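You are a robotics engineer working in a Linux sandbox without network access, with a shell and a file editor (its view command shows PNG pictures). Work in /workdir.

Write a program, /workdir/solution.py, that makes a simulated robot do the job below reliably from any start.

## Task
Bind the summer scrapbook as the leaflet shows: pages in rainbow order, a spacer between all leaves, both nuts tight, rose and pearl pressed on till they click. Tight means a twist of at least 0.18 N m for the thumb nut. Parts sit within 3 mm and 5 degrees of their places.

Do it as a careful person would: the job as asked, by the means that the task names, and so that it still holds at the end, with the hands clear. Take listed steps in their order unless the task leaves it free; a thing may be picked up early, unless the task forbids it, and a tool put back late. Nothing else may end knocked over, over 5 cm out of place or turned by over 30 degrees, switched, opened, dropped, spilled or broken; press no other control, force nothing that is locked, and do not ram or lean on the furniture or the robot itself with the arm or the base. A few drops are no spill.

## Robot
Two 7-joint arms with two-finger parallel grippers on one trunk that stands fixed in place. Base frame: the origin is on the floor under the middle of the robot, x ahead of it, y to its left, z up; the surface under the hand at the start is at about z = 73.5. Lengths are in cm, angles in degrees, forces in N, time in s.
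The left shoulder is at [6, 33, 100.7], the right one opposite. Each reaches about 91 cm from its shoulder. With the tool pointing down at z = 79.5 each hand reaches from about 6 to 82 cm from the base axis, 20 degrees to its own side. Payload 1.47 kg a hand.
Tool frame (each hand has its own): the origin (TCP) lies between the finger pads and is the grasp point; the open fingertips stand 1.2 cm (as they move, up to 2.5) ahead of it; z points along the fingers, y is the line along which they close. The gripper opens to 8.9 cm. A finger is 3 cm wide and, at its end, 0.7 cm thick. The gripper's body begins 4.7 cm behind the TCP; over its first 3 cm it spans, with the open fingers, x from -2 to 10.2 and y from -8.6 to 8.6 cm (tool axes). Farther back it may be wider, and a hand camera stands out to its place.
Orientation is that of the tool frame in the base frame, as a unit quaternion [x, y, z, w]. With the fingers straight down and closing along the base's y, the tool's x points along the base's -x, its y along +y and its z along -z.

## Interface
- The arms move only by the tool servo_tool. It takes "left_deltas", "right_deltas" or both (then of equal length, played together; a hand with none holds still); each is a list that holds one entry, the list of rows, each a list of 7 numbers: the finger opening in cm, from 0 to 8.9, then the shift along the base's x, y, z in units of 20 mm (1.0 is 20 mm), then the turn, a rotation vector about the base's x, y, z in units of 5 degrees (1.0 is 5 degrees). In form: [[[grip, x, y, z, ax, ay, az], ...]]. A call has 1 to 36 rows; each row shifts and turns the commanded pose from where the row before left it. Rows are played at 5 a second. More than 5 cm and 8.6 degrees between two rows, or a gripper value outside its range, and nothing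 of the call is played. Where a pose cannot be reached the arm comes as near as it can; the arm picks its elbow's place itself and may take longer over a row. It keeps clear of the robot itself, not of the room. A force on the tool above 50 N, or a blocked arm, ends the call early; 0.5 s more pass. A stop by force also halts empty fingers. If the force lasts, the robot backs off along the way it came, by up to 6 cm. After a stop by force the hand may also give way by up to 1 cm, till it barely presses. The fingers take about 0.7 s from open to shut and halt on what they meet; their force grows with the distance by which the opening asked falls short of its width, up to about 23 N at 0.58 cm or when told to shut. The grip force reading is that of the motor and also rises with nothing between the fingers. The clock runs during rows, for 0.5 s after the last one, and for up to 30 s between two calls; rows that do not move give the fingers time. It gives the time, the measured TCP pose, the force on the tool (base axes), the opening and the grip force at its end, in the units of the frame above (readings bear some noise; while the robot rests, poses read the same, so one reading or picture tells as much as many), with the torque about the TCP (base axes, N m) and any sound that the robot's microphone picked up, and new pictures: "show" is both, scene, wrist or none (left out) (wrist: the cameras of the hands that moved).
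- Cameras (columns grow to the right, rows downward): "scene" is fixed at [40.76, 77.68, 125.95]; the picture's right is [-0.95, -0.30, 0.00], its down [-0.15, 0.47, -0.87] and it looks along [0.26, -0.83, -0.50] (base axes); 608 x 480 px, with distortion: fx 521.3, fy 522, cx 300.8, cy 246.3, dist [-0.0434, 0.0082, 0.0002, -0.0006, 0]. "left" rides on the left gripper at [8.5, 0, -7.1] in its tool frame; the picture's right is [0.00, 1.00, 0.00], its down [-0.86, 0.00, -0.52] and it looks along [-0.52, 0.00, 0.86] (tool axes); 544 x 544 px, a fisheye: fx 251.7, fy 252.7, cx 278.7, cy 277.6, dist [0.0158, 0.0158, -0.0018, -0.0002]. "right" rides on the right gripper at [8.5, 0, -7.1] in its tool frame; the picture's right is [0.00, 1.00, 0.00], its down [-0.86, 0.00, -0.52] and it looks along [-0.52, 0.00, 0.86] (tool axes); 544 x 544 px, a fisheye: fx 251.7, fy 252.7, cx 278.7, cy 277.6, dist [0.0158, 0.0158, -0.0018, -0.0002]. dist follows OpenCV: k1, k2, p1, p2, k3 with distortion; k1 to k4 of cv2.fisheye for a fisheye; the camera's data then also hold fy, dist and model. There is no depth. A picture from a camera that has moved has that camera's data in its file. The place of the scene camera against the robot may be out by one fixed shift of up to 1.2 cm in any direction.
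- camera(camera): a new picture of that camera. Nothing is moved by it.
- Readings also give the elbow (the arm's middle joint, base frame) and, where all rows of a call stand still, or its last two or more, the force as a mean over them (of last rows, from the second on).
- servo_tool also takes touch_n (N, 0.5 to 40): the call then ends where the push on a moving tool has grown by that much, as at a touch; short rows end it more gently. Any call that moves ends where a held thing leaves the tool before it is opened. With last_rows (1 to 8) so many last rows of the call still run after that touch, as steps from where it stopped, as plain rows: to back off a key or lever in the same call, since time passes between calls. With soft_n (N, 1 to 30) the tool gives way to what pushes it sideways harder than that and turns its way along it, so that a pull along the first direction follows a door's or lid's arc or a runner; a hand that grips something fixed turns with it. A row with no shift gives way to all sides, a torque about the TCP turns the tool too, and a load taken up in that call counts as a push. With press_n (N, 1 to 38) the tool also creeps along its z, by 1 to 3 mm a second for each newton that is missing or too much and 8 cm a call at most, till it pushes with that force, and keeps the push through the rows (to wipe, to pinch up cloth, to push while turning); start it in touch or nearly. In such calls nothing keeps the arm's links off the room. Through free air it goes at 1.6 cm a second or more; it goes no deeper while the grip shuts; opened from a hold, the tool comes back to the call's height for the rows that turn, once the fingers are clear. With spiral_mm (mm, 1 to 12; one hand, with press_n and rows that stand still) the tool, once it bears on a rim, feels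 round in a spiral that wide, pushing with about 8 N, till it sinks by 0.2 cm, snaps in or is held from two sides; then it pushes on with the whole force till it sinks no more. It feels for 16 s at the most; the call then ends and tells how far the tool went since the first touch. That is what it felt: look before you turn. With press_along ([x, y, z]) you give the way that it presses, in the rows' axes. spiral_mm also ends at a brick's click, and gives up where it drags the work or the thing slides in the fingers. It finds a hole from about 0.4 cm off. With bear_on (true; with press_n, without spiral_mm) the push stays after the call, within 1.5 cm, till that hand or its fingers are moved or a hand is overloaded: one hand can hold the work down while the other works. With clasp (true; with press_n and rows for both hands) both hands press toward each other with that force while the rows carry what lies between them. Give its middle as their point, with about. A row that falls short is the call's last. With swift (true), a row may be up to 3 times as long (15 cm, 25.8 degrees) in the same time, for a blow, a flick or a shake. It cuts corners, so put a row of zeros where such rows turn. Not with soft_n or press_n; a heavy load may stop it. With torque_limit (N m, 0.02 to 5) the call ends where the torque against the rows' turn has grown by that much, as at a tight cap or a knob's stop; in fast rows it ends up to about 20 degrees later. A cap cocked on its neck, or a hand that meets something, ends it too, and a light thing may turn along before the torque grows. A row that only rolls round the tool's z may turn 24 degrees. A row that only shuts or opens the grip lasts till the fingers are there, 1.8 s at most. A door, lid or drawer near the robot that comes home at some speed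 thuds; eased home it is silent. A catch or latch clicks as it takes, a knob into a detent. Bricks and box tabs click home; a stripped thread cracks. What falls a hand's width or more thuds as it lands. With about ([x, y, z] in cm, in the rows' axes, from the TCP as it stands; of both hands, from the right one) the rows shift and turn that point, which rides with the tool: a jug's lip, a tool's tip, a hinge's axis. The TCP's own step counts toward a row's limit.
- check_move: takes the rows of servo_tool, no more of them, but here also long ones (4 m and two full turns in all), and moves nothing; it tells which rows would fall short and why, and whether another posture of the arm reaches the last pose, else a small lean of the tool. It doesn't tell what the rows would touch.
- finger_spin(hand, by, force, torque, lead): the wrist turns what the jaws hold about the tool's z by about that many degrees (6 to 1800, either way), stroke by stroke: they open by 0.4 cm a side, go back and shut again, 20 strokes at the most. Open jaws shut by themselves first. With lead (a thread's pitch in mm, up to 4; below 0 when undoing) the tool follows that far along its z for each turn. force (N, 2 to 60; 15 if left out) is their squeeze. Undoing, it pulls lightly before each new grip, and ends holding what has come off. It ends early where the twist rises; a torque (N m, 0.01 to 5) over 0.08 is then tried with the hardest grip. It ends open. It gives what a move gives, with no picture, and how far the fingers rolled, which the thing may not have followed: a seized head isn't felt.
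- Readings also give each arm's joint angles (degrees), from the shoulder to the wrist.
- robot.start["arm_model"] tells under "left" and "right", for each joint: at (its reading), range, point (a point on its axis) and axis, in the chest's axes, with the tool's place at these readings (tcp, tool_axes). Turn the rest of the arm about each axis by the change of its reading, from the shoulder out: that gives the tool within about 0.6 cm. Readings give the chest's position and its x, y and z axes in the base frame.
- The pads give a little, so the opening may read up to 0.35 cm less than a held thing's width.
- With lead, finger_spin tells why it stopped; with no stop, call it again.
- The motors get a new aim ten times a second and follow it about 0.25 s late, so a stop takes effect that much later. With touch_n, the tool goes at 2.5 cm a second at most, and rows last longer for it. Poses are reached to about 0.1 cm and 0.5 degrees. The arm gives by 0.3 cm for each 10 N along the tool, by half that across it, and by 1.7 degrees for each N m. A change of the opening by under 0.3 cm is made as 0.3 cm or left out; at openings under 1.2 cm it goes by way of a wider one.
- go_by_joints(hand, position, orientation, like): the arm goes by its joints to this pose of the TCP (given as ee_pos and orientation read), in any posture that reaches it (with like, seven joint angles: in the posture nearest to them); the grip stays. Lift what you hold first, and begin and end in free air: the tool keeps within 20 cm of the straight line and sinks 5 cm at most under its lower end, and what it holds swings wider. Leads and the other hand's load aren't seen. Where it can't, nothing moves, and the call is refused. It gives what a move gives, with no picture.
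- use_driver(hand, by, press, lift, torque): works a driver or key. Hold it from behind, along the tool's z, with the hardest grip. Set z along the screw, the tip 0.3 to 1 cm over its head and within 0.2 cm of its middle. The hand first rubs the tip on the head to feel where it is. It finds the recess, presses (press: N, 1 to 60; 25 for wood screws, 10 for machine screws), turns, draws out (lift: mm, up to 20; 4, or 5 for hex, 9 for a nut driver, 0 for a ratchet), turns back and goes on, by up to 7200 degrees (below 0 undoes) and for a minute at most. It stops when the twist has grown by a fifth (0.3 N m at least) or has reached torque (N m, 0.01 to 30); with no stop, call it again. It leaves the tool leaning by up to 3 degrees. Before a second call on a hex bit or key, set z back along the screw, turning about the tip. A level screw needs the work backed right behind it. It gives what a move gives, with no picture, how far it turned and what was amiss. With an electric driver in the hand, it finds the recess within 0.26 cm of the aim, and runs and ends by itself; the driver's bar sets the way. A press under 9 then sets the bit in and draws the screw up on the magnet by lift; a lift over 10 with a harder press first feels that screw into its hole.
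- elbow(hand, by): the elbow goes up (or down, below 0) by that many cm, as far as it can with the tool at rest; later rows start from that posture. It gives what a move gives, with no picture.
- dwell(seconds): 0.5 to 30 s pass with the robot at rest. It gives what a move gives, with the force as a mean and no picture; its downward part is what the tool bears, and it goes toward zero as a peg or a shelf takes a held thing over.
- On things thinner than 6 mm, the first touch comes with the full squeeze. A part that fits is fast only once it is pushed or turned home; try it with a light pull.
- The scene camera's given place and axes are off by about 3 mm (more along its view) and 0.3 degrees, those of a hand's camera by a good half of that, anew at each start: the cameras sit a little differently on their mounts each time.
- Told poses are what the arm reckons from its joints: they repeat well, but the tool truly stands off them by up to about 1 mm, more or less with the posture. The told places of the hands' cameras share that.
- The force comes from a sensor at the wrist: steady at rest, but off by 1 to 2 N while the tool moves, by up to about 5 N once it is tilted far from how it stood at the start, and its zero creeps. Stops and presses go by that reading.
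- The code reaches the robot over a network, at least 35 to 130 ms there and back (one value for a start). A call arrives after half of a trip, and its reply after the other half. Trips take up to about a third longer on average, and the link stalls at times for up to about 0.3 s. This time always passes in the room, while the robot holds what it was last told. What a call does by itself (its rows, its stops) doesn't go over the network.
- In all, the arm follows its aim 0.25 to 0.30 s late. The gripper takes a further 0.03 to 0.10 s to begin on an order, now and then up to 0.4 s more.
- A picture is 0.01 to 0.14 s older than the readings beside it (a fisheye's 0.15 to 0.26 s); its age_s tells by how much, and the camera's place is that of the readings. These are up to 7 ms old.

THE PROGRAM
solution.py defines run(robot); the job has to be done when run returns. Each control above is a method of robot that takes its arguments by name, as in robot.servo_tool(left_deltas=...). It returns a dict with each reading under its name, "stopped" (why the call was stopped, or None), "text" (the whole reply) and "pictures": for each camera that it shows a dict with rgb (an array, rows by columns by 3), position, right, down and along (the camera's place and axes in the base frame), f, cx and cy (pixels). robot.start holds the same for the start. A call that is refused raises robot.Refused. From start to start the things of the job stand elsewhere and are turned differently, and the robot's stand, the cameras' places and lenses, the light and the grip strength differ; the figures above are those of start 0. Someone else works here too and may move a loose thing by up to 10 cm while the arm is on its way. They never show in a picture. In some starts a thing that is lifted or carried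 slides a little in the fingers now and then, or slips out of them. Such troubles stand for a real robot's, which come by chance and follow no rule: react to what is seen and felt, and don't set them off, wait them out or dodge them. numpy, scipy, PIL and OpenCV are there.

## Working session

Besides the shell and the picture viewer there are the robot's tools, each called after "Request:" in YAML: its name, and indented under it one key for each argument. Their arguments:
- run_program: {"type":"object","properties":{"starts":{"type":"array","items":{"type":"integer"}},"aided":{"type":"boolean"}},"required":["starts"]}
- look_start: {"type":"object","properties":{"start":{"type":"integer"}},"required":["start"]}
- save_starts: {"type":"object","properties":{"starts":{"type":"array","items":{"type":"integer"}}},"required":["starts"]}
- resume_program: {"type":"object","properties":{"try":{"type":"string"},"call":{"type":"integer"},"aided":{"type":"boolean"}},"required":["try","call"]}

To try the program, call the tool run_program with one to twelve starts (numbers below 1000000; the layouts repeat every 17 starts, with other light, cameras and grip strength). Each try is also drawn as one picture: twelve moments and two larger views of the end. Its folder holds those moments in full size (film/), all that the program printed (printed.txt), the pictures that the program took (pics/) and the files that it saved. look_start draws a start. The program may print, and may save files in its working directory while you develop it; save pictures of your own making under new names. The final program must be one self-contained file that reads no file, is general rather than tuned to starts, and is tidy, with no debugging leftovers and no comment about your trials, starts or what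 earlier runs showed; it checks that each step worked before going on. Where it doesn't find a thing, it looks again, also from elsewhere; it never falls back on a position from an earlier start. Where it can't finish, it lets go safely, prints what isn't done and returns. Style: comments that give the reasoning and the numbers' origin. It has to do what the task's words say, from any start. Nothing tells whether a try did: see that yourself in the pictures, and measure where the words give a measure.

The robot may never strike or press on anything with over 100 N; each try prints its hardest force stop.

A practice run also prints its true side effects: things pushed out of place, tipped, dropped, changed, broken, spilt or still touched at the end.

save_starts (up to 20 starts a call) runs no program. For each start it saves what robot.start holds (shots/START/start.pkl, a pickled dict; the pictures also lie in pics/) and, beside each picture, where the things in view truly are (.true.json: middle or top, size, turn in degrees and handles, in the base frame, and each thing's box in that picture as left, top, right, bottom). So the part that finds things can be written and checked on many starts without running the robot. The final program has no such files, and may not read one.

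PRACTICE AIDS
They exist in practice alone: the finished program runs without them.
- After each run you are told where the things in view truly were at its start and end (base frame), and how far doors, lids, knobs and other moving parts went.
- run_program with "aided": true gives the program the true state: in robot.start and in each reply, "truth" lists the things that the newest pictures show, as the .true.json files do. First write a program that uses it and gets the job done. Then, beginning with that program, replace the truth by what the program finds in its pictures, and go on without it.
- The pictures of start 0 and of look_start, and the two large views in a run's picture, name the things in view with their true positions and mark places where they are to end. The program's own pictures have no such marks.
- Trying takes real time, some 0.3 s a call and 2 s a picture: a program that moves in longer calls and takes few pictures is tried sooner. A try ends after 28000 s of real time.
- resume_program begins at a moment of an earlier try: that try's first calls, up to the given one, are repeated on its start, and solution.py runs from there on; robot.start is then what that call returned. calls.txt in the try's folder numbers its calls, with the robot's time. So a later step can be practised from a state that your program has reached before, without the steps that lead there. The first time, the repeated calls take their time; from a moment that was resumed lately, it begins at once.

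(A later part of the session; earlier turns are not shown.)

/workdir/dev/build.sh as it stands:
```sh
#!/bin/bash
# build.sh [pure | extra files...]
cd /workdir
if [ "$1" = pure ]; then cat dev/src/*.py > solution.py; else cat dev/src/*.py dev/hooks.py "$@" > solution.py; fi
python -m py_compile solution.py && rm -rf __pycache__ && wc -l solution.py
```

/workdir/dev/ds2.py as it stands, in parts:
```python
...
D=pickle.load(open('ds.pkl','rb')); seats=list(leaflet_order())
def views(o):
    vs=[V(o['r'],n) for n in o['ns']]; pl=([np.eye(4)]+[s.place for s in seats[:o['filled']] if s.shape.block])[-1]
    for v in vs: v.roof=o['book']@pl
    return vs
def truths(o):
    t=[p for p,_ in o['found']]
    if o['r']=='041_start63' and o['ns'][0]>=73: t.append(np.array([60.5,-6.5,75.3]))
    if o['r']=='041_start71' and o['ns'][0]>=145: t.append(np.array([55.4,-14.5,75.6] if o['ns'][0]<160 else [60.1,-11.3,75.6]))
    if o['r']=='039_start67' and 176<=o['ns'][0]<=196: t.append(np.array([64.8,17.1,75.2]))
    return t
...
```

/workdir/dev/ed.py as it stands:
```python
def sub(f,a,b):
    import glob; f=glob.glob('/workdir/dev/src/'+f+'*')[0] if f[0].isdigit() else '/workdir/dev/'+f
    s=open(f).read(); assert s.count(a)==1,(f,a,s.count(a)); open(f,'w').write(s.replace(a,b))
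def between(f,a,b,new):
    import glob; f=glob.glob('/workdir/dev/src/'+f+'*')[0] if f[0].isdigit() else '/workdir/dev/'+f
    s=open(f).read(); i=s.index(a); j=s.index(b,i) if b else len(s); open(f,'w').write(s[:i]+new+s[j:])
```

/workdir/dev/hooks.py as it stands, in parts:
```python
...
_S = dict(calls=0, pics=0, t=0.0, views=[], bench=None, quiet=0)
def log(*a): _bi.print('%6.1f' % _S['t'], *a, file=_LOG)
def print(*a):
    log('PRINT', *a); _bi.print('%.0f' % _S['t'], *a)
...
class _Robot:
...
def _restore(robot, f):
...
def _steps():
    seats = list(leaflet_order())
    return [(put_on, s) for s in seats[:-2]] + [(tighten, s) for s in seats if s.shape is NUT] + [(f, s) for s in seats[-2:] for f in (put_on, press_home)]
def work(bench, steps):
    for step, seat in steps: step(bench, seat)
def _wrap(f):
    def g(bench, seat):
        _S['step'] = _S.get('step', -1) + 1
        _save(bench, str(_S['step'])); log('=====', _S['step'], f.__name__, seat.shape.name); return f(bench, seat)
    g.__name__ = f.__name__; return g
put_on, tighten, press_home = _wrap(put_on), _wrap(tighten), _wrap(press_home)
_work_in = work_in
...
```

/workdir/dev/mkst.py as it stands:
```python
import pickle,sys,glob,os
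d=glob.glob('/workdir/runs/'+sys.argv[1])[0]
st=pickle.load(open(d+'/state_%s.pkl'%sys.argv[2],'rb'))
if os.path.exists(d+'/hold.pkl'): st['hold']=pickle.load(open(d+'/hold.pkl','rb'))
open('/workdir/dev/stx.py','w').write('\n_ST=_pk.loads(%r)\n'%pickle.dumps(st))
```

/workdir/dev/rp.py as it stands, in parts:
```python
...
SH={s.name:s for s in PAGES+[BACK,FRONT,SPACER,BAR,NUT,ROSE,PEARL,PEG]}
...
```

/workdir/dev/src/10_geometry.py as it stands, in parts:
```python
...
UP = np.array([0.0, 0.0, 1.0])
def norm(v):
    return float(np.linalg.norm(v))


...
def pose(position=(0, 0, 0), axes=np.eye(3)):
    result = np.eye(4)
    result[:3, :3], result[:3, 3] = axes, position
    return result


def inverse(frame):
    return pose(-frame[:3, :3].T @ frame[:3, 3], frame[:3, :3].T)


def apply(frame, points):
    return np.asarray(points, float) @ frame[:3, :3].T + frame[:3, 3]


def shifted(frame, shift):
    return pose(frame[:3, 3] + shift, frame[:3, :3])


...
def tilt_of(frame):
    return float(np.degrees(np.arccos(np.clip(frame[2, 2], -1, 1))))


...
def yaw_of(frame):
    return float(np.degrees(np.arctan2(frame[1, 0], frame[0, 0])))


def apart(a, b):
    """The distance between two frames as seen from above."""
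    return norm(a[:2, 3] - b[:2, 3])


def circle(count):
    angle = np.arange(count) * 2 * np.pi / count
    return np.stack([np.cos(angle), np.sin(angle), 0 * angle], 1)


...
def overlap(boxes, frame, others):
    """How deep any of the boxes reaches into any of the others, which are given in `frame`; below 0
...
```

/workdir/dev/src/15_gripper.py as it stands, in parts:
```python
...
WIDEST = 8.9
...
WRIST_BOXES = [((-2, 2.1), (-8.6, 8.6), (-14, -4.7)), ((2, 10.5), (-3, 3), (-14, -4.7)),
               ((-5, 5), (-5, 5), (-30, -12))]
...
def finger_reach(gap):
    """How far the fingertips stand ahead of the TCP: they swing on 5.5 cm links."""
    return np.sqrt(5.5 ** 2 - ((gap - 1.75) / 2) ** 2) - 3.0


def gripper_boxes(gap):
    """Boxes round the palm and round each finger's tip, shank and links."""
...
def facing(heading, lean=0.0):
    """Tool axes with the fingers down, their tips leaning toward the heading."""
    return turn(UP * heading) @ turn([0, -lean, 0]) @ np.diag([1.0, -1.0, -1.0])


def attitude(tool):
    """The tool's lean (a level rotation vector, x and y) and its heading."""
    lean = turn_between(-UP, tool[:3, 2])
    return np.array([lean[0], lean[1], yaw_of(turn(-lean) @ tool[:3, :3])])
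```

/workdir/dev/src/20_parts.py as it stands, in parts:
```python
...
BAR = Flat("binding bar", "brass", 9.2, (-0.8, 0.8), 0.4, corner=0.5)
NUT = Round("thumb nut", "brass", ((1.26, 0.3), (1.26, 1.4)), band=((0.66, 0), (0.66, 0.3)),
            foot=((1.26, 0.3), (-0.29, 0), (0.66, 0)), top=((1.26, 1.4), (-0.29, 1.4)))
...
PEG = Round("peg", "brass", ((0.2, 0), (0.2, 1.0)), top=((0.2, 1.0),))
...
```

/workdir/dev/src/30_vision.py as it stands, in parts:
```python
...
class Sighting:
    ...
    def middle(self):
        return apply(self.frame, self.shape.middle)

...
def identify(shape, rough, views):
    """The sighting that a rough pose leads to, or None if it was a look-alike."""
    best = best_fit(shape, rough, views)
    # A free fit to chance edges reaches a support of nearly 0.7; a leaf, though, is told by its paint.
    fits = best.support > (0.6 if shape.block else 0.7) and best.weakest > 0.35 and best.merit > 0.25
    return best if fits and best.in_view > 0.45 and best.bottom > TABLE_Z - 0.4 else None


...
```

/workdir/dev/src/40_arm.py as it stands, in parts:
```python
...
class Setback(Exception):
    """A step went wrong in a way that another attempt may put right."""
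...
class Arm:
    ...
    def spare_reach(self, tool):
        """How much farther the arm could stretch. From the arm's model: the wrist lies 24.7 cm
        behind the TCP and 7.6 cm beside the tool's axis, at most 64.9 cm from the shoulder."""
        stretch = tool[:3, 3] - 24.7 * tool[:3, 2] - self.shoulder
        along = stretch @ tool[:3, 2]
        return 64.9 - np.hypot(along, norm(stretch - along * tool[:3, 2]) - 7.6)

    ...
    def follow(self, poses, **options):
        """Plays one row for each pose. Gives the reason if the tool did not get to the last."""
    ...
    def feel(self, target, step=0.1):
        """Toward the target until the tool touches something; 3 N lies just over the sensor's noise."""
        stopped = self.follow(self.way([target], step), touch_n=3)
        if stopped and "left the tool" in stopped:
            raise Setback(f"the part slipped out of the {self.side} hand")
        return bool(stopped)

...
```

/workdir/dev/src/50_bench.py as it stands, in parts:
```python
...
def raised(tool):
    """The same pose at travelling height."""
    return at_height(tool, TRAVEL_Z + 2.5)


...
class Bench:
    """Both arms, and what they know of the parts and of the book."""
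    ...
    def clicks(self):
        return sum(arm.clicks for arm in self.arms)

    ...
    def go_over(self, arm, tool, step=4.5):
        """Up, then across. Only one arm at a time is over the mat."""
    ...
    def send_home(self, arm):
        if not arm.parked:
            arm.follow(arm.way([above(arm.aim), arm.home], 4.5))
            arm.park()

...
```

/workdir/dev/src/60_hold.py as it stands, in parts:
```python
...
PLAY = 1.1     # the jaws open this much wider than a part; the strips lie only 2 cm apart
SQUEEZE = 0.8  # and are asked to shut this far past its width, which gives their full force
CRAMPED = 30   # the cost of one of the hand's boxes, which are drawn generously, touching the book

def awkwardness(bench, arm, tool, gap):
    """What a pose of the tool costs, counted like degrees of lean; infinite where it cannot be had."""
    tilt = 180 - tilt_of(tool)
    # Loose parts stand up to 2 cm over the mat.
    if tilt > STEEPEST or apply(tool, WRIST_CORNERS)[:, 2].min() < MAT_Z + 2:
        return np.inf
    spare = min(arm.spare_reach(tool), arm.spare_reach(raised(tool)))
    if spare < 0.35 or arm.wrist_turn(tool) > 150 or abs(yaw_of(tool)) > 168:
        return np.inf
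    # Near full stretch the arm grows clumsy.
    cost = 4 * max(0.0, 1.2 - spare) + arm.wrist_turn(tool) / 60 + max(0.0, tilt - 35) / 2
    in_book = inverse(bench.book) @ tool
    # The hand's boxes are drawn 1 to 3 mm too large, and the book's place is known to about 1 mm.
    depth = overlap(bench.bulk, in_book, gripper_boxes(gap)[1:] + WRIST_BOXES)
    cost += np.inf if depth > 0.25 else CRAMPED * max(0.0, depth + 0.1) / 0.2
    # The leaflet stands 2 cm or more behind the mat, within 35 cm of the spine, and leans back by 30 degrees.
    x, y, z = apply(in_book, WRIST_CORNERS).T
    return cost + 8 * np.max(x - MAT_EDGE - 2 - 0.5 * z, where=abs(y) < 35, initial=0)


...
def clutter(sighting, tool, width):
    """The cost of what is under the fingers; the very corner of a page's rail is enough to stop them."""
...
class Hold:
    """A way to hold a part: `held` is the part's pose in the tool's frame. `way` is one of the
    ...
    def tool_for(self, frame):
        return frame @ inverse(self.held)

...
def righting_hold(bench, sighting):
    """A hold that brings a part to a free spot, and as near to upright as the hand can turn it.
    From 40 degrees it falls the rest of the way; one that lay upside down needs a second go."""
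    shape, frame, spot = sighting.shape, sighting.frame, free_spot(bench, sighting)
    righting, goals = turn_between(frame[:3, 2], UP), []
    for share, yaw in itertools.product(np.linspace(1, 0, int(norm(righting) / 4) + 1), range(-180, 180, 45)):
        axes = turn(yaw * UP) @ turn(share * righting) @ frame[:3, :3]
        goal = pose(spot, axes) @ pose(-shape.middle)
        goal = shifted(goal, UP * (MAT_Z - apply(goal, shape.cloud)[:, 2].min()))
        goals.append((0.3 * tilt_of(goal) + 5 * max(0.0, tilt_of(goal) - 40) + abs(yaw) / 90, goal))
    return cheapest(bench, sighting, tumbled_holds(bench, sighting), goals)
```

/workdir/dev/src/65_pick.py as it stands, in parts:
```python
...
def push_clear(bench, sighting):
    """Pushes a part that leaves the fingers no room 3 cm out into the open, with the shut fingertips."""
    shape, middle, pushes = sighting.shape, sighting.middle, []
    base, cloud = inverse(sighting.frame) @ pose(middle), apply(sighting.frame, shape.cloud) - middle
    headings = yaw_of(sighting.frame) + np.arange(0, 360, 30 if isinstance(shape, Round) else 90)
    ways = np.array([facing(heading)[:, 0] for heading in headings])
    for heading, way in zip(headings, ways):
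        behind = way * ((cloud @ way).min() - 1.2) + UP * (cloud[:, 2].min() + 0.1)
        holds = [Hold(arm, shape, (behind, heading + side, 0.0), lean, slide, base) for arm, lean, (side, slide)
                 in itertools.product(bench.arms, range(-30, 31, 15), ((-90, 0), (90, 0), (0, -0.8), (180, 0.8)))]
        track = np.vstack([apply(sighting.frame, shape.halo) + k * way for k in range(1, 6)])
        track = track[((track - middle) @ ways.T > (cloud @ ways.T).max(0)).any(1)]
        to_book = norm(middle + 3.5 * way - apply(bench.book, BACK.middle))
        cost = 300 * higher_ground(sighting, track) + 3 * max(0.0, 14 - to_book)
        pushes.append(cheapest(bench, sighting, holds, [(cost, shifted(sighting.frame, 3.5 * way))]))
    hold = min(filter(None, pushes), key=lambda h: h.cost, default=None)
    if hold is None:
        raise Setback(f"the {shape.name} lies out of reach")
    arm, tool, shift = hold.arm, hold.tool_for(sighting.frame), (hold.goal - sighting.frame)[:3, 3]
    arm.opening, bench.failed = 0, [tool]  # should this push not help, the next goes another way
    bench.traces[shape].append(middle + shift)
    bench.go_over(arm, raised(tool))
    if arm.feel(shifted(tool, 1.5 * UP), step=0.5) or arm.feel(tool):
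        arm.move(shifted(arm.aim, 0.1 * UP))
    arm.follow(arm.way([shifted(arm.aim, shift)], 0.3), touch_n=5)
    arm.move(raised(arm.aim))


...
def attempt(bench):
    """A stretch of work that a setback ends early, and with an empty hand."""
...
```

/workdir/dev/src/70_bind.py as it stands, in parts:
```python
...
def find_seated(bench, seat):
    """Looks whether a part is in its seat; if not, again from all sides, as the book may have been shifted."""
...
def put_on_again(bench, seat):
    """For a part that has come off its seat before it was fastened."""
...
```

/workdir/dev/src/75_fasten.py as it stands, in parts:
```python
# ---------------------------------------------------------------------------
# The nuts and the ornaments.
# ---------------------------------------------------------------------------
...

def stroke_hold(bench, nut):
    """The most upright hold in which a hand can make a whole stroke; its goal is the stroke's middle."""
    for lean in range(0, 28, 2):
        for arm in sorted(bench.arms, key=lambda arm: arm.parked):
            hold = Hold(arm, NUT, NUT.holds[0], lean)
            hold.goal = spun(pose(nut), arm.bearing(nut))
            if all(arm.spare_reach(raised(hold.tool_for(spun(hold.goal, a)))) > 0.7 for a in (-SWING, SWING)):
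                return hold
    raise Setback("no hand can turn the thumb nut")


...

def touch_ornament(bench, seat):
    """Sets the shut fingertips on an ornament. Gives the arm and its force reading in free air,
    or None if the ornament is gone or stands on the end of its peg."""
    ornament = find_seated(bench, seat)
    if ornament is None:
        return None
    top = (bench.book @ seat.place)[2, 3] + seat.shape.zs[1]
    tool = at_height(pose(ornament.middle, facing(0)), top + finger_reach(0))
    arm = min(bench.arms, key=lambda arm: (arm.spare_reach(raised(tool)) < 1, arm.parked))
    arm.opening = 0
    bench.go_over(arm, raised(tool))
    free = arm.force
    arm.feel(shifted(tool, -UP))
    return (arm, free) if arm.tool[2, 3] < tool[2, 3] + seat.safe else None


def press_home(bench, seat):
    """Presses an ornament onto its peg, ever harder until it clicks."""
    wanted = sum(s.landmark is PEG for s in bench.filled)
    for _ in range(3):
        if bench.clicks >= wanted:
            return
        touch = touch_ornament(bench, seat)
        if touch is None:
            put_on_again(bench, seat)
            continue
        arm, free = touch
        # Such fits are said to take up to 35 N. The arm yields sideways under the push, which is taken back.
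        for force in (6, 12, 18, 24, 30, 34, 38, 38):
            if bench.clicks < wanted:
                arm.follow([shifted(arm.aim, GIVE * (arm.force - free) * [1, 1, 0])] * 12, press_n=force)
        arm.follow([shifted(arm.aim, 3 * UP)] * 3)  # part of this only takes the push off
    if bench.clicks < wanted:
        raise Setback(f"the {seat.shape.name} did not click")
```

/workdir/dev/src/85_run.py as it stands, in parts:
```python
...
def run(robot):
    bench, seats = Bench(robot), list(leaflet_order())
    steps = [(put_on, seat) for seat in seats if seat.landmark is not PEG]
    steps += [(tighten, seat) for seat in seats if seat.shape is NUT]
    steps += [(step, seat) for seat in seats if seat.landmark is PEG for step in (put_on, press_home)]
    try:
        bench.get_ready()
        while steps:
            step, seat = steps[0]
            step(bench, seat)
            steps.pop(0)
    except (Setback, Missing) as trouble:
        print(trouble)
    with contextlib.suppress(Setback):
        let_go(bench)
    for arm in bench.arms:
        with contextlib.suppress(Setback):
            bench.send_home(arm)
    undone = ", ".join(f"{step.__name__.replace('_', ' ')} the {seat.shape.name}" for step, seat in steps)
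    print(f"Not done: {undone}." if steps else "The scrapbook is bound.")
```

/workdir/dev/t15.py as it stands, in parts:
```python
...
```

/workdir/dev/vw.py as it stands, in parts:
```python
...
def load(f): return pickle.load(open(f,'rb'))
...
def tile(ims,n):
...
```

```bash
cd /workdir/dev; python - <<'EOF'
from ed import *
sub('60','''CRAMPED = 30   # the cost of one of the hand's boxes, which are drawn generously, touching the book''','''CRAMPED = 100  # the cost of a pose in which the hand is likely to touch something''')
sub('60','''CRAMPED * max(0.0, depth + 0.1) / 0.2''','''CRAMPED * max(0.0, depth) / 0.12''')
sub('60','''        goals.append((0.3 * tilt_of(goal) + 5 * max(0.0, tilt_of(goal) - 40) + abs(yaw) / 90, goal))''',
'''        goes_left = np.interp(tilt_of(goal), (0, 40, 50, 105, 125, 180), (0, 0.2, 1, 1.2, 2, 2.2))
        goals.append((70 * goes_left + abs(yaw) / 90, goal))''')
sub('60','''    From 40 degrees it falls the rest of the way; one that lay upside down needs a second go."""''',
'''    From 40 degrees it falls the rest of the way; otherwise it needs another go, upside down even two."""''')
sub('65','''    headings = yaw_of(sighting.frame) + np.arange(0, 360, 30 if isinstance(shape, Round) else 90)
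    ways = np.array([facing(heading)[:, 0] for heading in headings])
''','''    # A round part may go any way, also along the book; a flat one goes square to its sides.
    square, step = (bench.book, 30) if isinstance(shape, Round) else (sighting.frame, 90)
    headings = yaw_of(square) + np.arange(0, 360, step)
    ways = np.array([facing(heading)[:, 0] for heading in headings])
    stances = [(0, -0.8), (180, 0.8), *itertools.product((-90, 90), (0, -1.1, 1.1))]  # edge on, or with a finger's back
''')
sub('65','''        holds = [Hold(arm, shape, (behind, heading + side, 0.0), lean, slide, base) for arm, lean, (side, slide)
                 in itertools.product(bench.arms, range(-30, 31, 15), ((-90, 0), (90, 0), (0, -0.8), (180, 0.8)))]
''','''        holds = [Hold(arm, shape, (behind, heading + side, 0.0), lean, slide, base)
                 for arm, lean, (side, slide) in itertools.product(bench.arms, range(-30, 31, 10), stances)]
''')
EOF
OMP_NUM_THREADS=1 python t15.py src > /tmp/new.txt;  diff /tmp/old.txt /tmp/new.txt | grep '^[<>]' | sed 's/array//' | head -30
cat > t16.py <<'EOF'
from ds2 import *
st=pickle.load(open('/workdir/shots/16/start.pkl','rb'))
class R: start=st
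import rp
class Stop(Exception): pass
def hd(b,s,h):
    if not h: return None
    a=h.tool_for(s.frame); g=h.tool_for(h.goal); dep=overlap(b.bulk,inverse(b.book)@a,gripper_boxes(h.width+PLAY)[1:]+WRIST_BOXES)
    return '%s w%.1f cost %.0f %s tips%s att%s dep%.2f clut%.0f > %s t%.0f'%(h.arm.side,h.width,h.cost,'CR'*bool(h.cramped),apply(a,[0,0,finger_reach(h.width)])-s.middle,np.round(attitude(a)),dep,clutter(s,a,h.width),apply(h.goal,s.shape.middle),tilt_of(h.goal))
for i in (127,128,131,140,152,153,154,156)+tuple(k for k,o in enumerate(D) if o['r']=='041_start74' and o['ns'][0] in (117,122,127,181)):
    o=D[i]; sh=SH[o['name']]; vs=views(o); t=(truths(o) or [np.array([65.9,-10.8,75.3])])[-1]; ro=min(o['rough'],key=lambda r:norm(apply(r,sh.middle)-t))
    s=identify(sh,ro,vs)
    if not s: print(i,'none'); continue
    b=Bench(R); b.book=o['book']; b.filled=seats[:o['filled']]
    t0=time.time(); print(i,sh.name,apply(inverse(b.book),s.middle),'t%.0f'%tilt_of(s.frame),s.frame[:3,2],b.height); print('   hold',hd(b,s,righting_hold(b,s)),'%.1fs'%(time.time()-t0))
    def go(arm,tool): raise Stop(sys._getframe(1).f_locals['hold'])
    b.go_over=go
    try: push_clear(b,s)
    except Stop as e: print('   push',hd(b,s,e.args[0]))
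    except Setback as e: print('   push',e)
EOF
OMP_NUM_THREADS=1 python t16.py
```

```text
< 78 0 spacer ('left', '10', ([ 0., -9.,  1.]), False)
> 78 0 spacer ('left', '14', ([ 0., -6.,  1.]), False)
< 84 0 spacer ('left', '11', ([ 0., -9.,  0.]), False)
> 84 0 spacer ('left', '14', ([  0., -12.,   0.]), False)
< 61 0 spacer ('left', '11', ([ 0., -9.,  0.]), False)
> 61 0 spacer ('left', '14', ([  0., -12.,   0.]), False)
< 67 0 spacer ('left', '11', ([ 0., -9.,  0.]), False)
> 67 0 spacer ('left', '14', ([  0., -12.,   0.]), False)
127 spacer [ -5.75 -13.17   0.63] t87 [0.18 0.98 0.06] 4.8
   hold right w0.7 cost 198 CR tips[-3.89  0.4  -0.93] att[  0.  -0. -10.] dep-1.63 clut112 > [ 55.   -23.44  75.45] t58 0.2s
   push left w0.0 cost 144  tips[-6.51  1.17 -0.79] att[  0.  -0. -10.] dep-2.76 clut0 > [63.95 -6.81 75.39] t87
128 spacer [ -5.84 -13.94   0.74] t79 [-0.17 -0.97  0.19] 4.8
   hold right w0.9 cost 79  tips[-2.31  0.72 -0.91] att[ -0.  -0. -10.] dep-0.11 clut0 > [ 57.91 -23.46  75.41] t50 0.2s
   push left w0.0 cost 185  tips[-6.5   1.18 -0.82] att[ -0.  -0. -10.] dep-2.86 clut0 > [63.85 -7.58 75.5 ] t79
131 spacer [ -5.84 -13.89   0.55] t83 [-0.18 -0.98  0.12] 4.8
   hold right w0.8 cost 81  tips[-2.31  0.72 -0.9 ] att[  0.   0. -10.] dep-0.12 clut0 > [ 57.91 -23.41  75.42] t54 0.2s
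   push left w0.0 cost 160  tips[-6.5   1.18 -0.79] att[  0.   0. -10.] dep-2.69 clut0 > [63.85 -7.54 75.31] t83
140 spacer [ -5.79 -13.15   0.41] t87 [0.18 0.98 0.05] 4.8
   hold right w0.7 cost 212 CR tips[-3.    0.24 -0.95] att[ -0.   0. -10.] dep-0.77 clut130 > [ 56.72 -22.92  75.46] t58 0.2s
   push left w0.0 cost 339 CR tips[-6.51  1.18 -0.8 ] att[ -0.   0. -10.] dep-2.54 clut105 > [63.91 -6.79 75.17] t87
152 pearl [-10.76 -11.62   0.78] t94 [ 0.22 -0.97 -0.06] 6.1
   hold left w2.5 cost 83  tips[-0.27 -0.86 -0.82] att[   6.   -2. -107.] dep-0.46 clut0 > [ 59.91 -25.8   75.78] t45 0.5s
   push right w0.0 cost 5  tips[ 3.16 -0.03 -1.07] att[ 0.  0. -1.] dep-0.50 clut0 > [ 51.91 -14.51  75.65] t94
153 pearl [-6.04 -7.84  0.87] t89 [-0.    1.    0.01] 6.1
   hold right w1.6 cost 179  tips[-0.9  -0.   -0.82] att[ 0. -6.  0.] dep-0.11 clut44 > [ 59.93 -25.56  75.81] t61 0.3s
   push right w0.0 cost 259 CR tips[-1.12 -2.   -0.82] att[ -0. -10.  -1.] dep-0.34 clut109 > [60.21 -7.31 75.74] t89
154 pearl [-6.05 -7.82  0.82] t90 [-0.01  1.    0.01] 6.1
   hold right w1.6 cost 135  tips[-0.9  -0.01 -0.82] att[ 0. -6.  1.] dep-0.09 clut0 > [ 59.92 -25.79  75.81] t61 0.3s
   push right w0.0 cost 231 CR tips[-1.12 -2.01 -0.81] att[ -0. -10.  -1.] dep-0.34 clut109 > [60.21 -7.29 75.69] t90
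156 pearl [-6.01 -7.82  0.77] t90 [0.02 1.   0.01] 6.1
   hold right w1.6 cost 247 CR tips[-0.9   0.02 -0.82] att[-0. -6. -1.] dep-0.08 clut112 > [ 59.96 -25.8   75.8 ] t61 0.3s
   push right w0.0 cost 289 CR tips[-1.08  2.   -0.81] att[ -0. -10.  -1.] dep-0.30 clut118 > [ 60.17 -14.29  75.64] t90
168 thumb nut [-0.44  2.12  0.83] t148 [ 0.04 -0.52 -0.85] 6.1
   hold right w2.5 cost 199  tips[-0.06  0.9  -0.84] att[-6. -0. 94.] dep-0.06 clut44 > [59.86 -1.25 75.82] t128 0.2s
   push right w0.0 cost 233 CR tips[-2.48  1.07 -1.16] att[-0.  0. 91.] dep-0.12 clut114 > [ 69.36 -10.71  75.69] t148
169 thumb nut [-0.46  2.14  0.44] t170 [ 0.01 -0.17 -0.99] 6.1
   hold right w2.5 cost 213  tips[-0.06  0.9  -0.55] att[-6. -0. 94.] dep-0.10 clut53 > [60.08 -1.23 75.64] t150 0.2s
   push right w0.0 cost 242 CR tips[-2.47  1.07 -0.81] att[ 0. -0. 91.] dep-0.14 clut115 > [ 69.33 -10.7   75.29] t170
170 thumb nut [-0.46  2.13  0.43] t171 [ 0.03 -0.16 -0.99] 6.1
   hold right w2.6 cost 339 CR tips[ 0.08  0.9  -0.54] att[-6.  1. 85.] dep0.21 clut0 > [60.08 -1.25 75.63] t150 0.2s
   push right w0.0 cost 239 CR tips[-2.48  1.07 -0.79] att[-0. -0. 91.] dep-0.13 clut115 > [ 69.33 -10.71  75.29] t171
180 thumb nut [-0.41  2.11  0.41] t168 [ 0.06 -0.2  -0.98] 6.1
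   hold right w2.6 cost 215  tips[-0.03  0.9  -0.58] att[-6. -0. 92.] dep-0.17 clut53 > [59.89 -1.26 75.66] t148 0.2s
   push right w0.0 cost 241 CR tips[ 2.48  1.13 -0.84] att[ 0. -0. 91.] dep-0.11 clut107 > [ 62.39 -10.8   75.26] t168
```

```bash
cd /workdir/dev; awk '$1>790' ../runs/041_start74/log.txt | grep " hold \|PRINT" | cut -c1-190 | sed 's/righting_hold<fetch thumb nut//' | head -40
```

```text
 790.9   hold  right w 2.52 cost 373.7+10.2 CRAMPED from [ 65.85 -10.61  77.53] [ 18.   2. -85.] to [58.34 -1.39 76.14] [  5. -54.   5.] tilt 149>77 1.4s
 808.2 PRINT something is in the way over the thumb nut
 820.6   hold  right w 2.57 cost 506.4+0.8 CRAMPED from [ 65.71 -11.29  77.47] [35. -8. 78.] to [59.86  0.38 77.36] [-25. -10.  82.] tilt 170>109 1.9s
 838.5 PRINT something is in the way over the thumb nut
 848.9   hold  right w 2.56 cost 520.6+6.4  from [65.91 -9.59 77.23] [ -6.   0. -93.] to [57.96 -1.37 76.55] [  8. -46.  -4.] tilt 171>130 1.6s
 867.6 PRINT the thumb nut has moved
 879.1   hold  right w 2.63 cost 61.0+0.2 CRAMPED from [ 65.96 -10.04  77.33] [-18.   2.  85.] to [60.3  -1.29 77.39] [ 0.  9. 41.] tilt 13>0 0.3s
 893.9 PRINT something is in the way over the thumb nut
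 904.0   hold push_clear<fetch thumb nut left w 0.00 cost 230.4+1.0 CRAMPED from [63.54 -9.4  77.35] [-30.   3. -96.] to [67.01 -9.79 77.35] [-30.   3. -96.] tilt 23>23 0.0s
 904.0   hold push_clear<fetch thumb nut left w 0.00 cost 200.4+30.5 CRAMPED from [ 63.16 -10.77  77.35] [-28. -12. -66.] to [66.37 -9.37 77.35] [-28. -12. -66.] tilt 23>23 0.0s
 904.0   hold push_clear<fetch thumb nut left w 0.00 cost 251.6+30.0 CRAMPED from [ 63.92 -12.54  77.23] [ -9. -12. -36.] to [66.   -9.73 77.23] [ -9. -12. -36.] tilt 23>23 0.0s
 904.0   hold push_clear<fetch thumb nut right w 0.00 cost 226.0+30.5 CRAMPED from [ 64.43 -13.25  77.35] [ -3. -30.  -6.] to [64.83 -9.78 77.35] [ -3. -30.  -6.] tilt 23>23 0.0s
 904.0   hold push_clear<fetch thumb nut right w 0.00 cost 217.6+30.0 CRAMPED from [ 66.93 -13.2   76.93] [ 0.  0. 24.] to [65.53 -9.99 76.93] [ 0.  0. 24.] tilt 23>23 0.0s
 904.0   hold push_clear<fetch thumb nut left w 0.00 cost 255.7+30.0 CRAMPED from [ 67.61 -12.14  77.35] [-18. -24. -36.] to [ 64.8  -10.06  77.35] [-18. -24. -36.] tilt 23>23 0.0s
 904.0   hold push_clear<fetch thumb nut left w 0.00 cost 185.6+1.0 CRAMPED from [68.54 -9.96 77.35] [-30.   3. -96.] to [65.06 -9.57 77.35] [-30.   3. -96.] tilt 23>23 0.0s
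 904.0   hold push_clear<fetch thumb nut left w 0.00 cost 312.3+30.5 CRAMPED from [67.74 -8.77 77.35] [-28. -12. -66.] to [ 64.53 -10.17  77.35] [-28. -12. -66.] tilt 23>23 0.0s
 904.0   hold push_clear<fetch thumb nut right w 0.00 cost 417.4+90.6 CRAMPED from [67.94 -8.16 76.93] [ 0.  0. 54.] to [ 65.86 -10.97  76.93] [ 0.  0. 54.] tilt 23>23 0.0s
 904.0   hold push_clear<fetch thumb nut left w 0.00 cost 345.5+1.0  from [66.45 -6.27 77.35] [-30.   3. -96.] to [66.05 -9.75 77.35] [-30.   3. -96.] tilt 23>23 0.0s
 904.0   hold push_clear<fetch thumb nut left w 0.00 cost 375.2+30.5  from [64.3  -7.17 77.23] [-14.  -6. -66.] to [ 65.7  -10.37  77.23] [-14.  -6. -66.] tilt 23>23 0.0s
 904.0   hold push_clear<fetch thumb nut left w 0.00 cost 328.6+30.0  from [62.2  -8.14 77.35] [-18. -24. -36.] to [ 65.02 -10.22  77.35] [-18. -24. -36.] tilt 23>23 0.0s
 942.7   hold  right w 2.52 cost 491.0+9.2 CRAMPED from [ 65.87 -10.95  77.38] [ 24.  -3. -96.] to [58.09 -0.88 76.31] [ -5. -52.  -6.] tilt 168>92 1.6s
 960.6 PRINT something is in the way over the thumb nut
 972.2   hold  right w 2.57 cost 507.2+6.2  from [65.92 -9.64 77.17] [ -6.   0. -91.] to [57.81 -1.53 76.55] [ 10. -45.  -1.] tilt 169>129 1.7s
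 994.9 PRINT the fingers do not get down beside the thumb nut
1006.1   hold push_clear<fetch thumb nut right w 0.00 cost 293.2+31.4 CRAMPED from [68.1  -9.47 77.2 ] [-14.  -4. 107.] to [ 64.75 -10.49  77.2 ] [-14.  -4. 107.] tilt 169>169 0.0s
1006.1   hold push_clear<fetch thumb nut right w 0.00 cost 401.7+90.4 CRAMPED from [68.17 -8.38 76.89] [ 0.  0. 47.] to [ 65.78 -10.94  76.89] [ 0.  0. 47.] tilt 169>169 0.0s
1006.1   hold push_clear<fetch thumb nut left w 0.00 cost 355.4+1.1  from [66.94 -6.39 77.32] [ -29.    7. -103.] to [66.15 -9.79 77.32] [ -29.    7. -103.] tilt 169>169 0.0s
1006.1   hold push_clear<fetch thumb nut left w 0.00 cost 349.1+0.6  from [64.6  -6.46 77.32] [-29.  -9. -73.] to [65.61 -9.81 77.32] [-29.  -9. -73.] tilt 169>169 0.0s
1006.1   hold push_clear<fetch thumb nut left w 0.00 cost 340.0+30.1  from [62.62 -7.71 77.32] [-21. -22. -43.] to [ 65.17 -10.1   77.32] [-21. -22. -43.] tilt 169>169 0.0s
1006.1   hold push_clear<fetch thumb nut left w 0.00 cost 242.6+1.6 CRAMPED from [63.78 -9.05 77.32] [ -29.    7. -103.] to [67.19 -9.85 77.32] [ -29.    7. -103.] tilt 169>169 0.0s
1006.1   hold push_clear<fetch thumb nut left w 0.00 cost 168.6+0.6 CRAMPED from [ 63.17 -10.36  77.32] [-29.  -9. -73.] to [66.52 -9.34 77.32] [-29.  -9. -73.] tilt 169>169 0.0s
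1006.1   hold push_clear<fetch thumb nut left w 0.00 cost 251.1+30.1 CRAMPED from [ 63.71 -12.22  77.2 ] [-10. -11. -43.] to [66.1  -9.67 77.2 ] [-10. -11. -43.] tilt 169>169 0.0s
1006.1   hold push_clear<fetch thumb nut left w 0.00 cost 229.6+30.4 CRAMPED from [ 64.14 -13.02  77.32] [ -7. -29. -13.] to [64.94 -9.61 77.32] [ -7. -29. -13.] tilt 169>169 0.0s
1006.1   hold push_clear<fetch thumb nut left w 0.00 cost 195.5+0.6 CRAMPED from [ 66.54 -12.86  77.32] [-29.  -9. -73.] to [65.52 -9.51 77.32] [-29.  -9. -73.] tilt 169>169 0.0s
1006.1   hold push_clear<fetch thumb nut left w 0.00 cost 271.7+30.1 CRAMPED from [ 67.89 -12.65  77.2 ] [-10. -11. -43.] to [ 65.34 -10.26  77.2 ] [-10. -11. -43.] tilt 169>169 0.0s
1006.1   hold push_clear<fetch thumb nut right w 0.00 cost 299.5+30.9 CRAMPED from [ 68.48 -10.75  77.2 ] [-15.   3.  77.] to [65.07 -9.95 77.2 ] [-15.   3.  77.] tilt 169>169 0.0s
1046.6   hold  right w 2.52 cost 495.6+9.7 CRAMPED from [ 65.93 -10.92  77.45] [ 24.   4. -82.] to [57.88 -1.62 76.22] [  8. -53.   8.] tilt 168>90 1.5s
1063.8 PRINT something is in the way over the thumb nut
1075.0   hold  right w 2.52 cost 503.7+8.5 CRAMPED from [65.9  -9.67 77.17] [ -6.  -0. -90.] to [57.76 -1.33 76.35] [  0. -51.   0.] tilt 167>123 1.5s
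1096.3 PRINT the fingers do not get down beside the thumb nut
```

```bash
cd /workdir/dev; cat > t17.py <<'EOF'
import glob,re,pickle,numpy as np
for d in sorted(glob.glob('/workdir/runs/0[34][0-9]_start*[0-9]')):
    try: T=open(d+'/log.txt').read()
    except: continue
    row=[]
    for m in re.finditer(r'===== (\d+) tighten(.*?)(?======|\Z)',T,re.S):
        b=pickle.load(open(d+'/state_%s.pkl'%m[1],'rb'))['book']; L=m[2].splitlines()
        f=[l for l in L if 'fit' in l and 'straddle' in l]
        if not f: continue
        z=float(re.findall(r'\] \[\s*([-\d. ]+)\]',f[0])[0].split()[2])
        sw=[l for l in L if 'sweep' in l]
        if not sw: continue
        zz=[float(re.search(r'\[\s*([-\d. ]+)\]',l)[1].split()[2]) for l in sw]; yw=[float(re.search(r'yaw (\S+)',l)[1]) for l in sw]
        tot=sum(yw[1]-y for y in yw[::2]) if len(yw)>1 else 0
        row.append('z0 %.2f turns %.1f end %.2f dz %.2f'%(z-b[2,3],tot/360,z-b[2,3]-tot/3600,zz[-1]-zz[0]))
    if row: print(d[-11:],' | '.join(row))
EOF
python t17.py; python - <<'EOF'
import pickle,numpy as np
D=pickle.load(open('/workdir/dev/ds.pkl','rb')); R=pickle.load(open('/workdir/dev/ds_res.pkl','rb'))
print([(r[0],round(r[3]),round(float(r[4]),2)) for r in R if D[r[0]]['r']=='041_start74' and abs(r[2][0]-65.9)<1 and abs(r[2][1]+10.8)<1 and r[2][2]<78])
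EOF
```

```text
037_start52 z0 6.53 turns 6.8 end 5.85 dz -0.55 | z0 6.57 turns 6.3 end 5.94 dz -0.54
037_start53 z0 6.61 turns 6.1 end 5.99 dz -0.54 | z0 6.73 turns 6.2 end 6.11 dz -0.48
037_start56 z0 6.60 turns 6.2 end 5.98 dz -0.55 | z0 6.64 turns 6.3 end 6.02 dz -0.54
037_start57 z0 6.61 turns 6.3 end 5.98 dz -0.58 | z0 6.66 turns 6.3 end 6.03 dz -0.51
037_start58 z0 6.59 turns 6.2 end 5.97 dz -0.59 | z0 6.62 turns 6.2 end 6.00 dz -0.52
038_start59 z0 6.49 turns 6.2 end 5.87 dz -0.71 | z0 6.61 turns 6.2 end 5.99 dz -0.60
038_start60 z0 6.52 turns 6.3 end 5.89 dz -0.58 | z0 6.59 turns 6.4 end 5.95 dz -0.53
038_start61 z0 6.63 turns 6.2 end 6.01 dz -0.56 | z0 6.69 turns 6.2 end 6.07 dz -0.57
038_start65 z0 6.54 turns 6.2 end 5.92 dz -0.44 | z0 6.61 turns 6.2 end 5.99 dz -0.43
038_start67 z0 6.57 turns 6.3 end 5.94 dz -0.60 | z0 6.68 turns 6.3 end 6.05 dz -0.60
038_start72 z0 6.58 turns 6.2 end 5.96 dz -0.54 | z0 6.63 turns 6.3 end 6.00 dz -0.45
041_start62 z0 6.56 turns 6.3 end 5.93 dz -0.47 | z0 6.66 turns 6.3 end 6.03 dz -0.57
041_start64 z0 6.72 turns 6.2 end 6.10 dz -0.63 | z0 6.71 turns 6.3 end 6.08 dz -0.55
041_start68 z0 6.58 turns 6.2 end 5.96 dz -0.57 | z0 6.59 turns 6.2 end 5.97 dz -0.57
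041_start71 z0 6.63 turns 6.2 end 6.01 dz -0.52 | z0 6.64 turns 6.3 end 6.01 dz -0.55
041_start78 z0 6.77 turns 6.3 end 6.14 dz -0.34 | z0 6.70 turns 6.2 end 6.08 dz -0.47
041_start83 z0 6.68 turns 5.8 end 6.10 dz -0.55 | z0 6.72 turns 2.3 end 6.48 dz -0.24
041_start84 z0 6.61 turns 6.2 end 5.99 dz -0.57 | z0 6.61 turns 6.3 end 5.98 dz -0.60
041_start86 z0 6.57 turns 6.2 end 5.96 dz -0.52 | z0 6.60 turns 6.2 end 5.98 dz -0.54
041_start87 z0 6.57 turns 6.3 end 5.95 dz -0.67 | z0 6.65 turns 6.3 end 6.02 dz -0.54
041_start92 z0 6.57 turns 6.3 end 5.94 dz -0.58 | z0 6.61 turns 6.2 end 5.99 dz -0.55
[(168, 148, 0.92), (169, 170, 0.87), (170, 171, 0.88), (171, 171, 0.85), (172, 172, 0.84), (173, 168, 0.89), (174, 169, 0.86), (175, 168, 0.88), (176, 168, 0.89), (177, 169, 0.85), (178, 170, 0.85), (179, 168, 0.85), (180, 168, 0.82), (181, 171, 0.88), (182, 172, 0.86), (183, 168, 0.91)]
```

```bash
cd /workdir/dev; python - <<'EOF'
from ed import *
sub('75','''# The nuts and the ornaments.''','''# Fastening: the bar, the nuts and the ornaments.''')
sub('75','''def stroke_hold(bench, nut):''','''def touch(bench, point):
    """Sets the shut fingertips on what lies at a point of the book. Gives the arm, its force
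    reading in free air, and how far over the point they have stopped."""
    tool = pose(point + finger_reach(0) * UP, facing(yaw_of(bench.book)))
    arm = min(bench.arms, key=lambda arm: (arm.spare_reach(raised(tool)) < 1, arm.parked))
    arm.opening = 0
    bench.go_over(arm, raised(tool))
    free = arm.force
    arm.feel(shifted(tool, -UP))
    return arm, free, (arm.tool - tool)[2, 3]


def settle(bench, seat):
    """The bar is let go over the posts' ledges and may stay on one. Rubbed round in ever smaller
    circles, it comes to the middle of its play and drops. Its height is felt against the cover's."""
    top, cover = apply(bench.book @ seat.place, [[0, 0, 0], [0, -2.3, -BAR.thickness]])
    radii = np.interp(range(36), (0, 3, 35), (0, 0.3, 0))
    rub = np.tile(circle(9), (4, 1)) * radii[:, None] - 0.2 * UP  # pressed down by 2 mm, about 4 N
    for _ in range(5):
        with attempt(bench):
            *_, level = touch(bench, cover)
            arm, *_ = touch(bench, top)
            arm.follow([shifted(arm.aim, step) for step in rub])
            *_, height = touch(bench, top)
            # One end on a ledge lifts the middle by 1.8 mm.
            if height < level + 0.1:
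                return
    raise Setback("the binding bar does not lie flat on the cover")


def stroke_hold(bench, nut):''')
between('75','''def touch_ornament''','''        # Such fits are''','''def press_home(bench, seat):
    """Presses an ornament onto its peg, ever harder until it clicks."""
    wanted = sum(s.landmark is PEG for s in bench.filled)
    for _ in range(3):
        if bench.clicks >= wanted:
            return
        contact = touch_ornament(bench, seat)
        if contact is None:
            put_on_again(bench, seat)
            continue
        arm, free = contact
''')
sub('75','''def press_home(''','''def touch_ornament(bench, seat):
    """Gives the arm that touches the ornament and its force reading in free air, or None if the
    ornament is gone or stands on the end of its peg."""
    ornament = find_seated(bench, seat)
    if ornament is None:
        return None
    top = (bench.book @ seat.place)[2, 3] + seat.shape.zs[1]
    arm, free, height = touch(bench, np.append(ornament.middle[:2], top))
    return (arm, free) if height < seat.safe else None


def press_home(''')
sub('85','''    steps = [(put_on, seat) for seat in seats if seat.landmark is not PEG]
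    steps += [(tighten, seat) for seat in seats if seat.shape is NUT]
''','''    steps = [(put_on, seat) for seat in seats if isinstance(seat.shape, Flat)]
    steps += [(settle, seat) for seat in seats if seat.shape is BAR]
    steps += [(step, seat) for step in (put_on, tighten) for seat in seats if seat.shape is NUT]
''')
sub('hooks.py','''    return [(put_on, s) for s in seats[:-2]] + [(tighten''','''    return [(put_on, s) for s in seats[:15]] + [(settle, seats[14])] + [(put_on, s) for s in seats[15:17]] + [(tighten''')
sub('hooks.py','''put_on, tighten, press_home = _wrap(put_on), _wrap(tighten), _wrap(press_home)''','''put_on, tighten, press_home, settle = _wrap(put_on), _wrap(tighten), _wrap(press_home), _wrap(settle)
_touch = touch
def touch(*a):
    r = _touch(*a); log('  FELT %.3f' % r[2], r[0].force - r[1]); return r''')
EOF
cat > x12.py <<'EOF'

def run(robot):
    robot=_Robot(robot); bench=_restore(robot,_ST); _S['step']=14
    for a in bench.arms: a.aim=a.tool; a.parked=apart(a.tool,a.home)<2; a.opening=min(a.gap,WIDEST)
    S=_steps()
    try: work(bench,[S[15]]*2+S[15:20])
    except (Setback,Missing) as e: print('NOT DONE',e)
    for a in bench.arms: bench.send_home(a)
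EOF
python mkst.py 041_start83 15; ./build.sh dev/stx.py dev/x12.py; grep STATE ../runs/041_start83/log.txt | sed -n 15,17p;  grep STATE ../runs/041_start74/log.txt | tail -2; grep STATE ../runs/041_start63/log.txt | tail -1; grep STATE ../runs/041_start71/log.txt | tail -1
```

```text
1898 solution.py
 699.4 STATE 14 call 353
 733.2 STATE 15 call 372
 778.8 STATE 16 call 401
 687.7 STATE 15 call 374
 737.9 STATE 16 call 405
 618.7 STATE 12 call 329
1358.6 STATE 21 call 672
```

Request:
resume_program:
  try: "041_start83"
  call: 372

```text
start 83: the program ran to its end; ended at 1437 s after 303 calls; force stops 0; side effects: none; picture: runs/042_start83/film.png
truly, at the start (base frame, cm): spacer strip middle [67.5, 29.1, 75.5], turned -90.0 degrees; scrapbook page middle [53.5, 23.6, 75.7], turned -90.0 degrees; spacer strip middle [67.5, 25.5, 75.5], turned -90.0 degrees; scrapbook page middle [53.5, -25.4, 75.7], turned -90.0 degrees; spacer strip middle [67.5, 21.9, 75.5], turned -90.0 degrees; scrapbook page middle [53.5, 7.6, 75.7], turned -90.0 degrees; spacer strip middle [67.5, 18.3, 75.5], turned -90.0 degrees; scrapbook page middle [53.5, -41.4, 75.7], turned -90.0 degrees; spacer strip middle [67.5, -38.9, 75.5], turned -90.0 degrees; scrapbook page middle [53.0, -8.9, 75.7], turned -90.0 degrees; spacer strip middle [67.5, -42.5, 75.5], turned -90.0 degrees; scrapbook page middle [66.3, 7.6, 75.7], turned -90.0 degrees; spacer strip middle [67.5, -46.1, 75.5], turned -90.0 degrees; scrapbook front cover middle [66.3, -25.0, 75.9], turned -90.0 degrees; binding bar middle [67.5, -35.3, 75.4], turned -90.0 degrees; thumb nut middle [76.5, 21.5, 75.1], turned -90.0 degrees
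truly, at the end (base frame, cm): scrapbook page middle [66.4, -8.9, 75.8], turned -89.0 degrees; scrapbook page middle [66.4, -8.9, 76.6], turned -89.0 degrees; scrapbook page middle [66.4, -8.9, 77.4], turned -89.0 degrees; scrapbook page middle [66.4, -8.9, 78.2], turned -89.0 degrees; scrapbook page middle [66.4, -8.9, 79.0], turned -89.0 degrees; scrapbook page middle [66.3, -8.9, 79.9], turned -90.0 degrees; scrapbook front cover middle [66.3, -8.4, 80.9], turned -89.0 degrees; binding bar middle [66.2, -2.9, 80.6], turned -89.0 degrees; thumb nut middle [69.3, -2.9, 81.5], turned -169.0 degrees; thumb nut middle [63.3, -3.0, 81.5], turned -64.0 degrees; rose stud middle [81.0, -31.6, 74.2], turned -20.0 degrees; pearl stud middle [77.5, -44.5, 75.1], turned 171.0 degrees; blue shorts middle [64.7, 53.4, 76.7], its own corners (two of the hem, then the upper outer ends) [[60.2, 54.8, 73.6], [61.5, 42.1, 73.6], [72.4, 41.7, 74.1], [74.8, 54.7, 73.8]], the middle of its top edge [67.3, 45.7, 73.6], 19% lying open
```

```bash
cd /workdir/dev; grep "=====\|FELT\|PRINT\|command<settle" ../runs/042_start83/log.txt | cut -c1-200; python t17.py | tail -1
```

```text
   0.0 ===== 15 settle binding bar
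 744.9   FELT -0.032 [0.1 0.  0.9]
 754.1   FELT 0.158 [ 0.5  0.1 -0.3]
 762.0 #6 R command<settle  [66.38 -2.93 83.38] rv[ 0.3 -0. ] yaw -0.3 e[ 0.01 -0.02 -0.16][ 0.  -0.   0.1] F [0.0, 0.0, 0.6] Tz 0.0 gap 0.0 22.3   
 771.5   FELT -0.052 [0.  0.  1.1]
 771.5 ===== 16 settle binding bar
 782.5   FELT -0.032 [ 0.5 -0.5  1.2]
 793.2   FELT -0.072 [-0.1  0.1  1.5]
 801.0 #15 R command<settle  [66.32 -2.85 83.3 ] rv[ 0.1 -0.2] yaw -0.0 e[-0.03  0.01 -0.01][ 0.3 -0.1  0.1] F [1.0, 0.6, 3.7] Tz 0.0 gap 0.0 22.2   
 810.6   FELT -0.052 [-0.2 -0.4  0.8]
 810.6 ===== 17 settle binding bar
 821.6   FELT -0.022 [-0.3 -0.3  0.7]
 832.3   FELT -0.062 [ 0.  -0.1  1.4]
 840.1 #24 R command<settle  [66.4  -2.87 83.31] rv[-0.  -0.2] yaw -0.1 e[-0.02  0.01 -0.01][-0.  -0.1  0. ] F [-0.1, -0.3, 3.8] Tz -0.01 gap 0.0 22.8   
 850.9   FELT -0.062 [ 0.1 -0.1  0.9]
 850.9 ===== 18 put_on thumb nut
 915.1 ===== 19 put_on thumb nut
 965.9 ===== 20 tighten thumb nut
1202.7 ===== 21 tighten thumb nut
042_start83 z0 6.58 turns 6.3 end 5.95 dz -0.60 | z0 6.69 turns 6.2 end 6.07 dz -0.70
```

```bash
cd /workdir/runs; for d in 037_* 038_* 041_*; do [ -f $d/log.txt ] && awk -v d=$d '/=====/{s=$5" "$6; if(n){printf("   -> next step at %s\n",$1)}; n=0} /left the tool/{n++; printf("%s %s %s %s %s %s %s %s\n",d,$1,s,$4,$5,$6,$7,$8)}' $d/log.txt; done | cut -c1-110 | paste -s | sed 's/\t   ->/ ->/g' | tr '\t' '\n'
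```

```text
037_start52 550.2 violet page command<move [60.16 8.13 86.74] rv[
037_start52 550.2 violet page left hand did not arrive: -> next step at 611.3
037_start56 154.0 red page command<move [53.31 22.59 86.67] rv[-0.3
037_start56 154.0 red page right hand did not arrive: -> next step at 208.1
037_start56 1348.9 pearl  command<move [ 62.73 -38.68 86.68]
037_start56 1402.1 pearl  command<feel [ 59.12 -30.91 79.53] -> next step at 1486.2
037_start57 213.6 red page command<move [ 66.39 -19.78 86.29]
037_start57 213.6 red page right hand did not arrive: -> next step at 261.4
037_start57 513.1 green page command<move [ 56.87 -16.54 86.76]
037_start57 513.1 green page right hand did not arrive: -> next step at 569.5
037_start58 246.9 orange page command<move [ 56.63 -11.29 86.7
037_start58 246.9 orange page right hand did not arrive: -> next step at 297.2
038_start60 243.2 orange page command<move [ 56.83 -11.49 86.64]
038_start60 243.2 orange page right hand did not arrive: -> next step at 310.7
038_start61 482.1 blue page command<move [71.35 -9.82 84.88] rv[-0.3
038_start61 482.1 blue page right hand did not arrive: -> next step at 536.4
038_start65 631.0 front cover command<move [ 68.5 -26.64 85.67]
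038_start65 631.0 front cover right hand did not arrive:
038_start65 655.6 front cover command<move [ 68.62 -26.72 86.57]
038_start65 655.6 front cover right hand did not arrive: -> next step at 697.8
038_start65 1412.2 pearl  command<move [ 60.37 -18.1 86.78]
038_start65 1412.2 pearl  right hand did not arrive: -> next step at 1465.8
038_start67 153.3 red page command<move [58.45 21.85 86.61] rv[18.1
038_start67 153.3 red page right hand did not arrive: -> next step at 216.4
038_start67 1409.5 pearl  command<move [ 61.42 -14.29 86.76]
038_start67 1409.5 pearl  right hand did not arrive:
038_start72 394.8 green page command<move [ 53.46 -37.47 86.87]
038_start72 394.8 green page right hand did not arrive: -> next step at 448.6
038_start72 1286.8 rose  command<move [ 80.99 -32.86 86.78]
038_start72 1286.8 rose  right hand did not arrive: -> next step at 1369.4
041_start63 518.5 spacer  command<move [58.5 -1.26 86.81] rv[-0.
041_start63 518.5 spacer  right hand did not arrive: -> next step at 577.3
041_start64 147.1 red page command<move [53.38 32.65 84.49] rv[
041_start64 147.1 red page left hand did not arrive:
041_start64 173.4 red page command<move [53.38 32.66 86.25] rv[
041_start64 173.4 red page left hand did not arrive: -> next step at 231.0
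041_start64 377.1 yellow page command<move [53.52 16.63 86.77] rv[-0.2
041_start64 377.1 yellow page left hand did not arrive: -> next step at 423.8
041_start64 856.6 thumb nut command<move [76.48 26.56 86.8 ]
041_start64 856.6 thumb nut left hand did not arrive:
041_start64 1165.4 thumb nut command<move [59.04 19.25 86.74] rv[
041_start64 1165.4 thumb nut left hand did not arrive: -> next step at 1205.0
041_start64 1761.4 pearl  command<move [ 68.16 -21.52 86.8
041_start64 1761.4 pearl  right hand did not arrive: -> next step at 1824.6
041_start71 1390.1 pearl  command<move [ 55.19 -14.62 86.79]
041_start71 1390.1 pearl  right hand did not arrive:
041_start71 1482.5 pearl  command<move [ 55.49 -14.44 86.73]
041_start74 152.5 red page command<move [53.49 12.62 86.83] rv[
041_start74 152.5 red page right hand did not arrive: -> next step at 213.1
041_start74 762.5 thumb nut command<move [64.49 -8.1 86.78] rv[-8.5
041_start74 762.5 thumb nut left hand did not arrive:
041_start78 349.4 yellow page command<move [58.48 6.77 86.7 ]
041_start78 349.4 yellow page right hand did not arrive: -> next step at 425.5
041_start86 195.7 spacer  command<move [67.39 35.54 84.43] rv[-0.1
041_start86 195.7 spacer  left hand did not arrive: -> next step at 255.9
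041_start86 859.5 thumb nut command<move [75.11 33.15 86.52] rv[
041_start86 859.5 thumb nut left hand did not arrive: -> next step at 903.6
```

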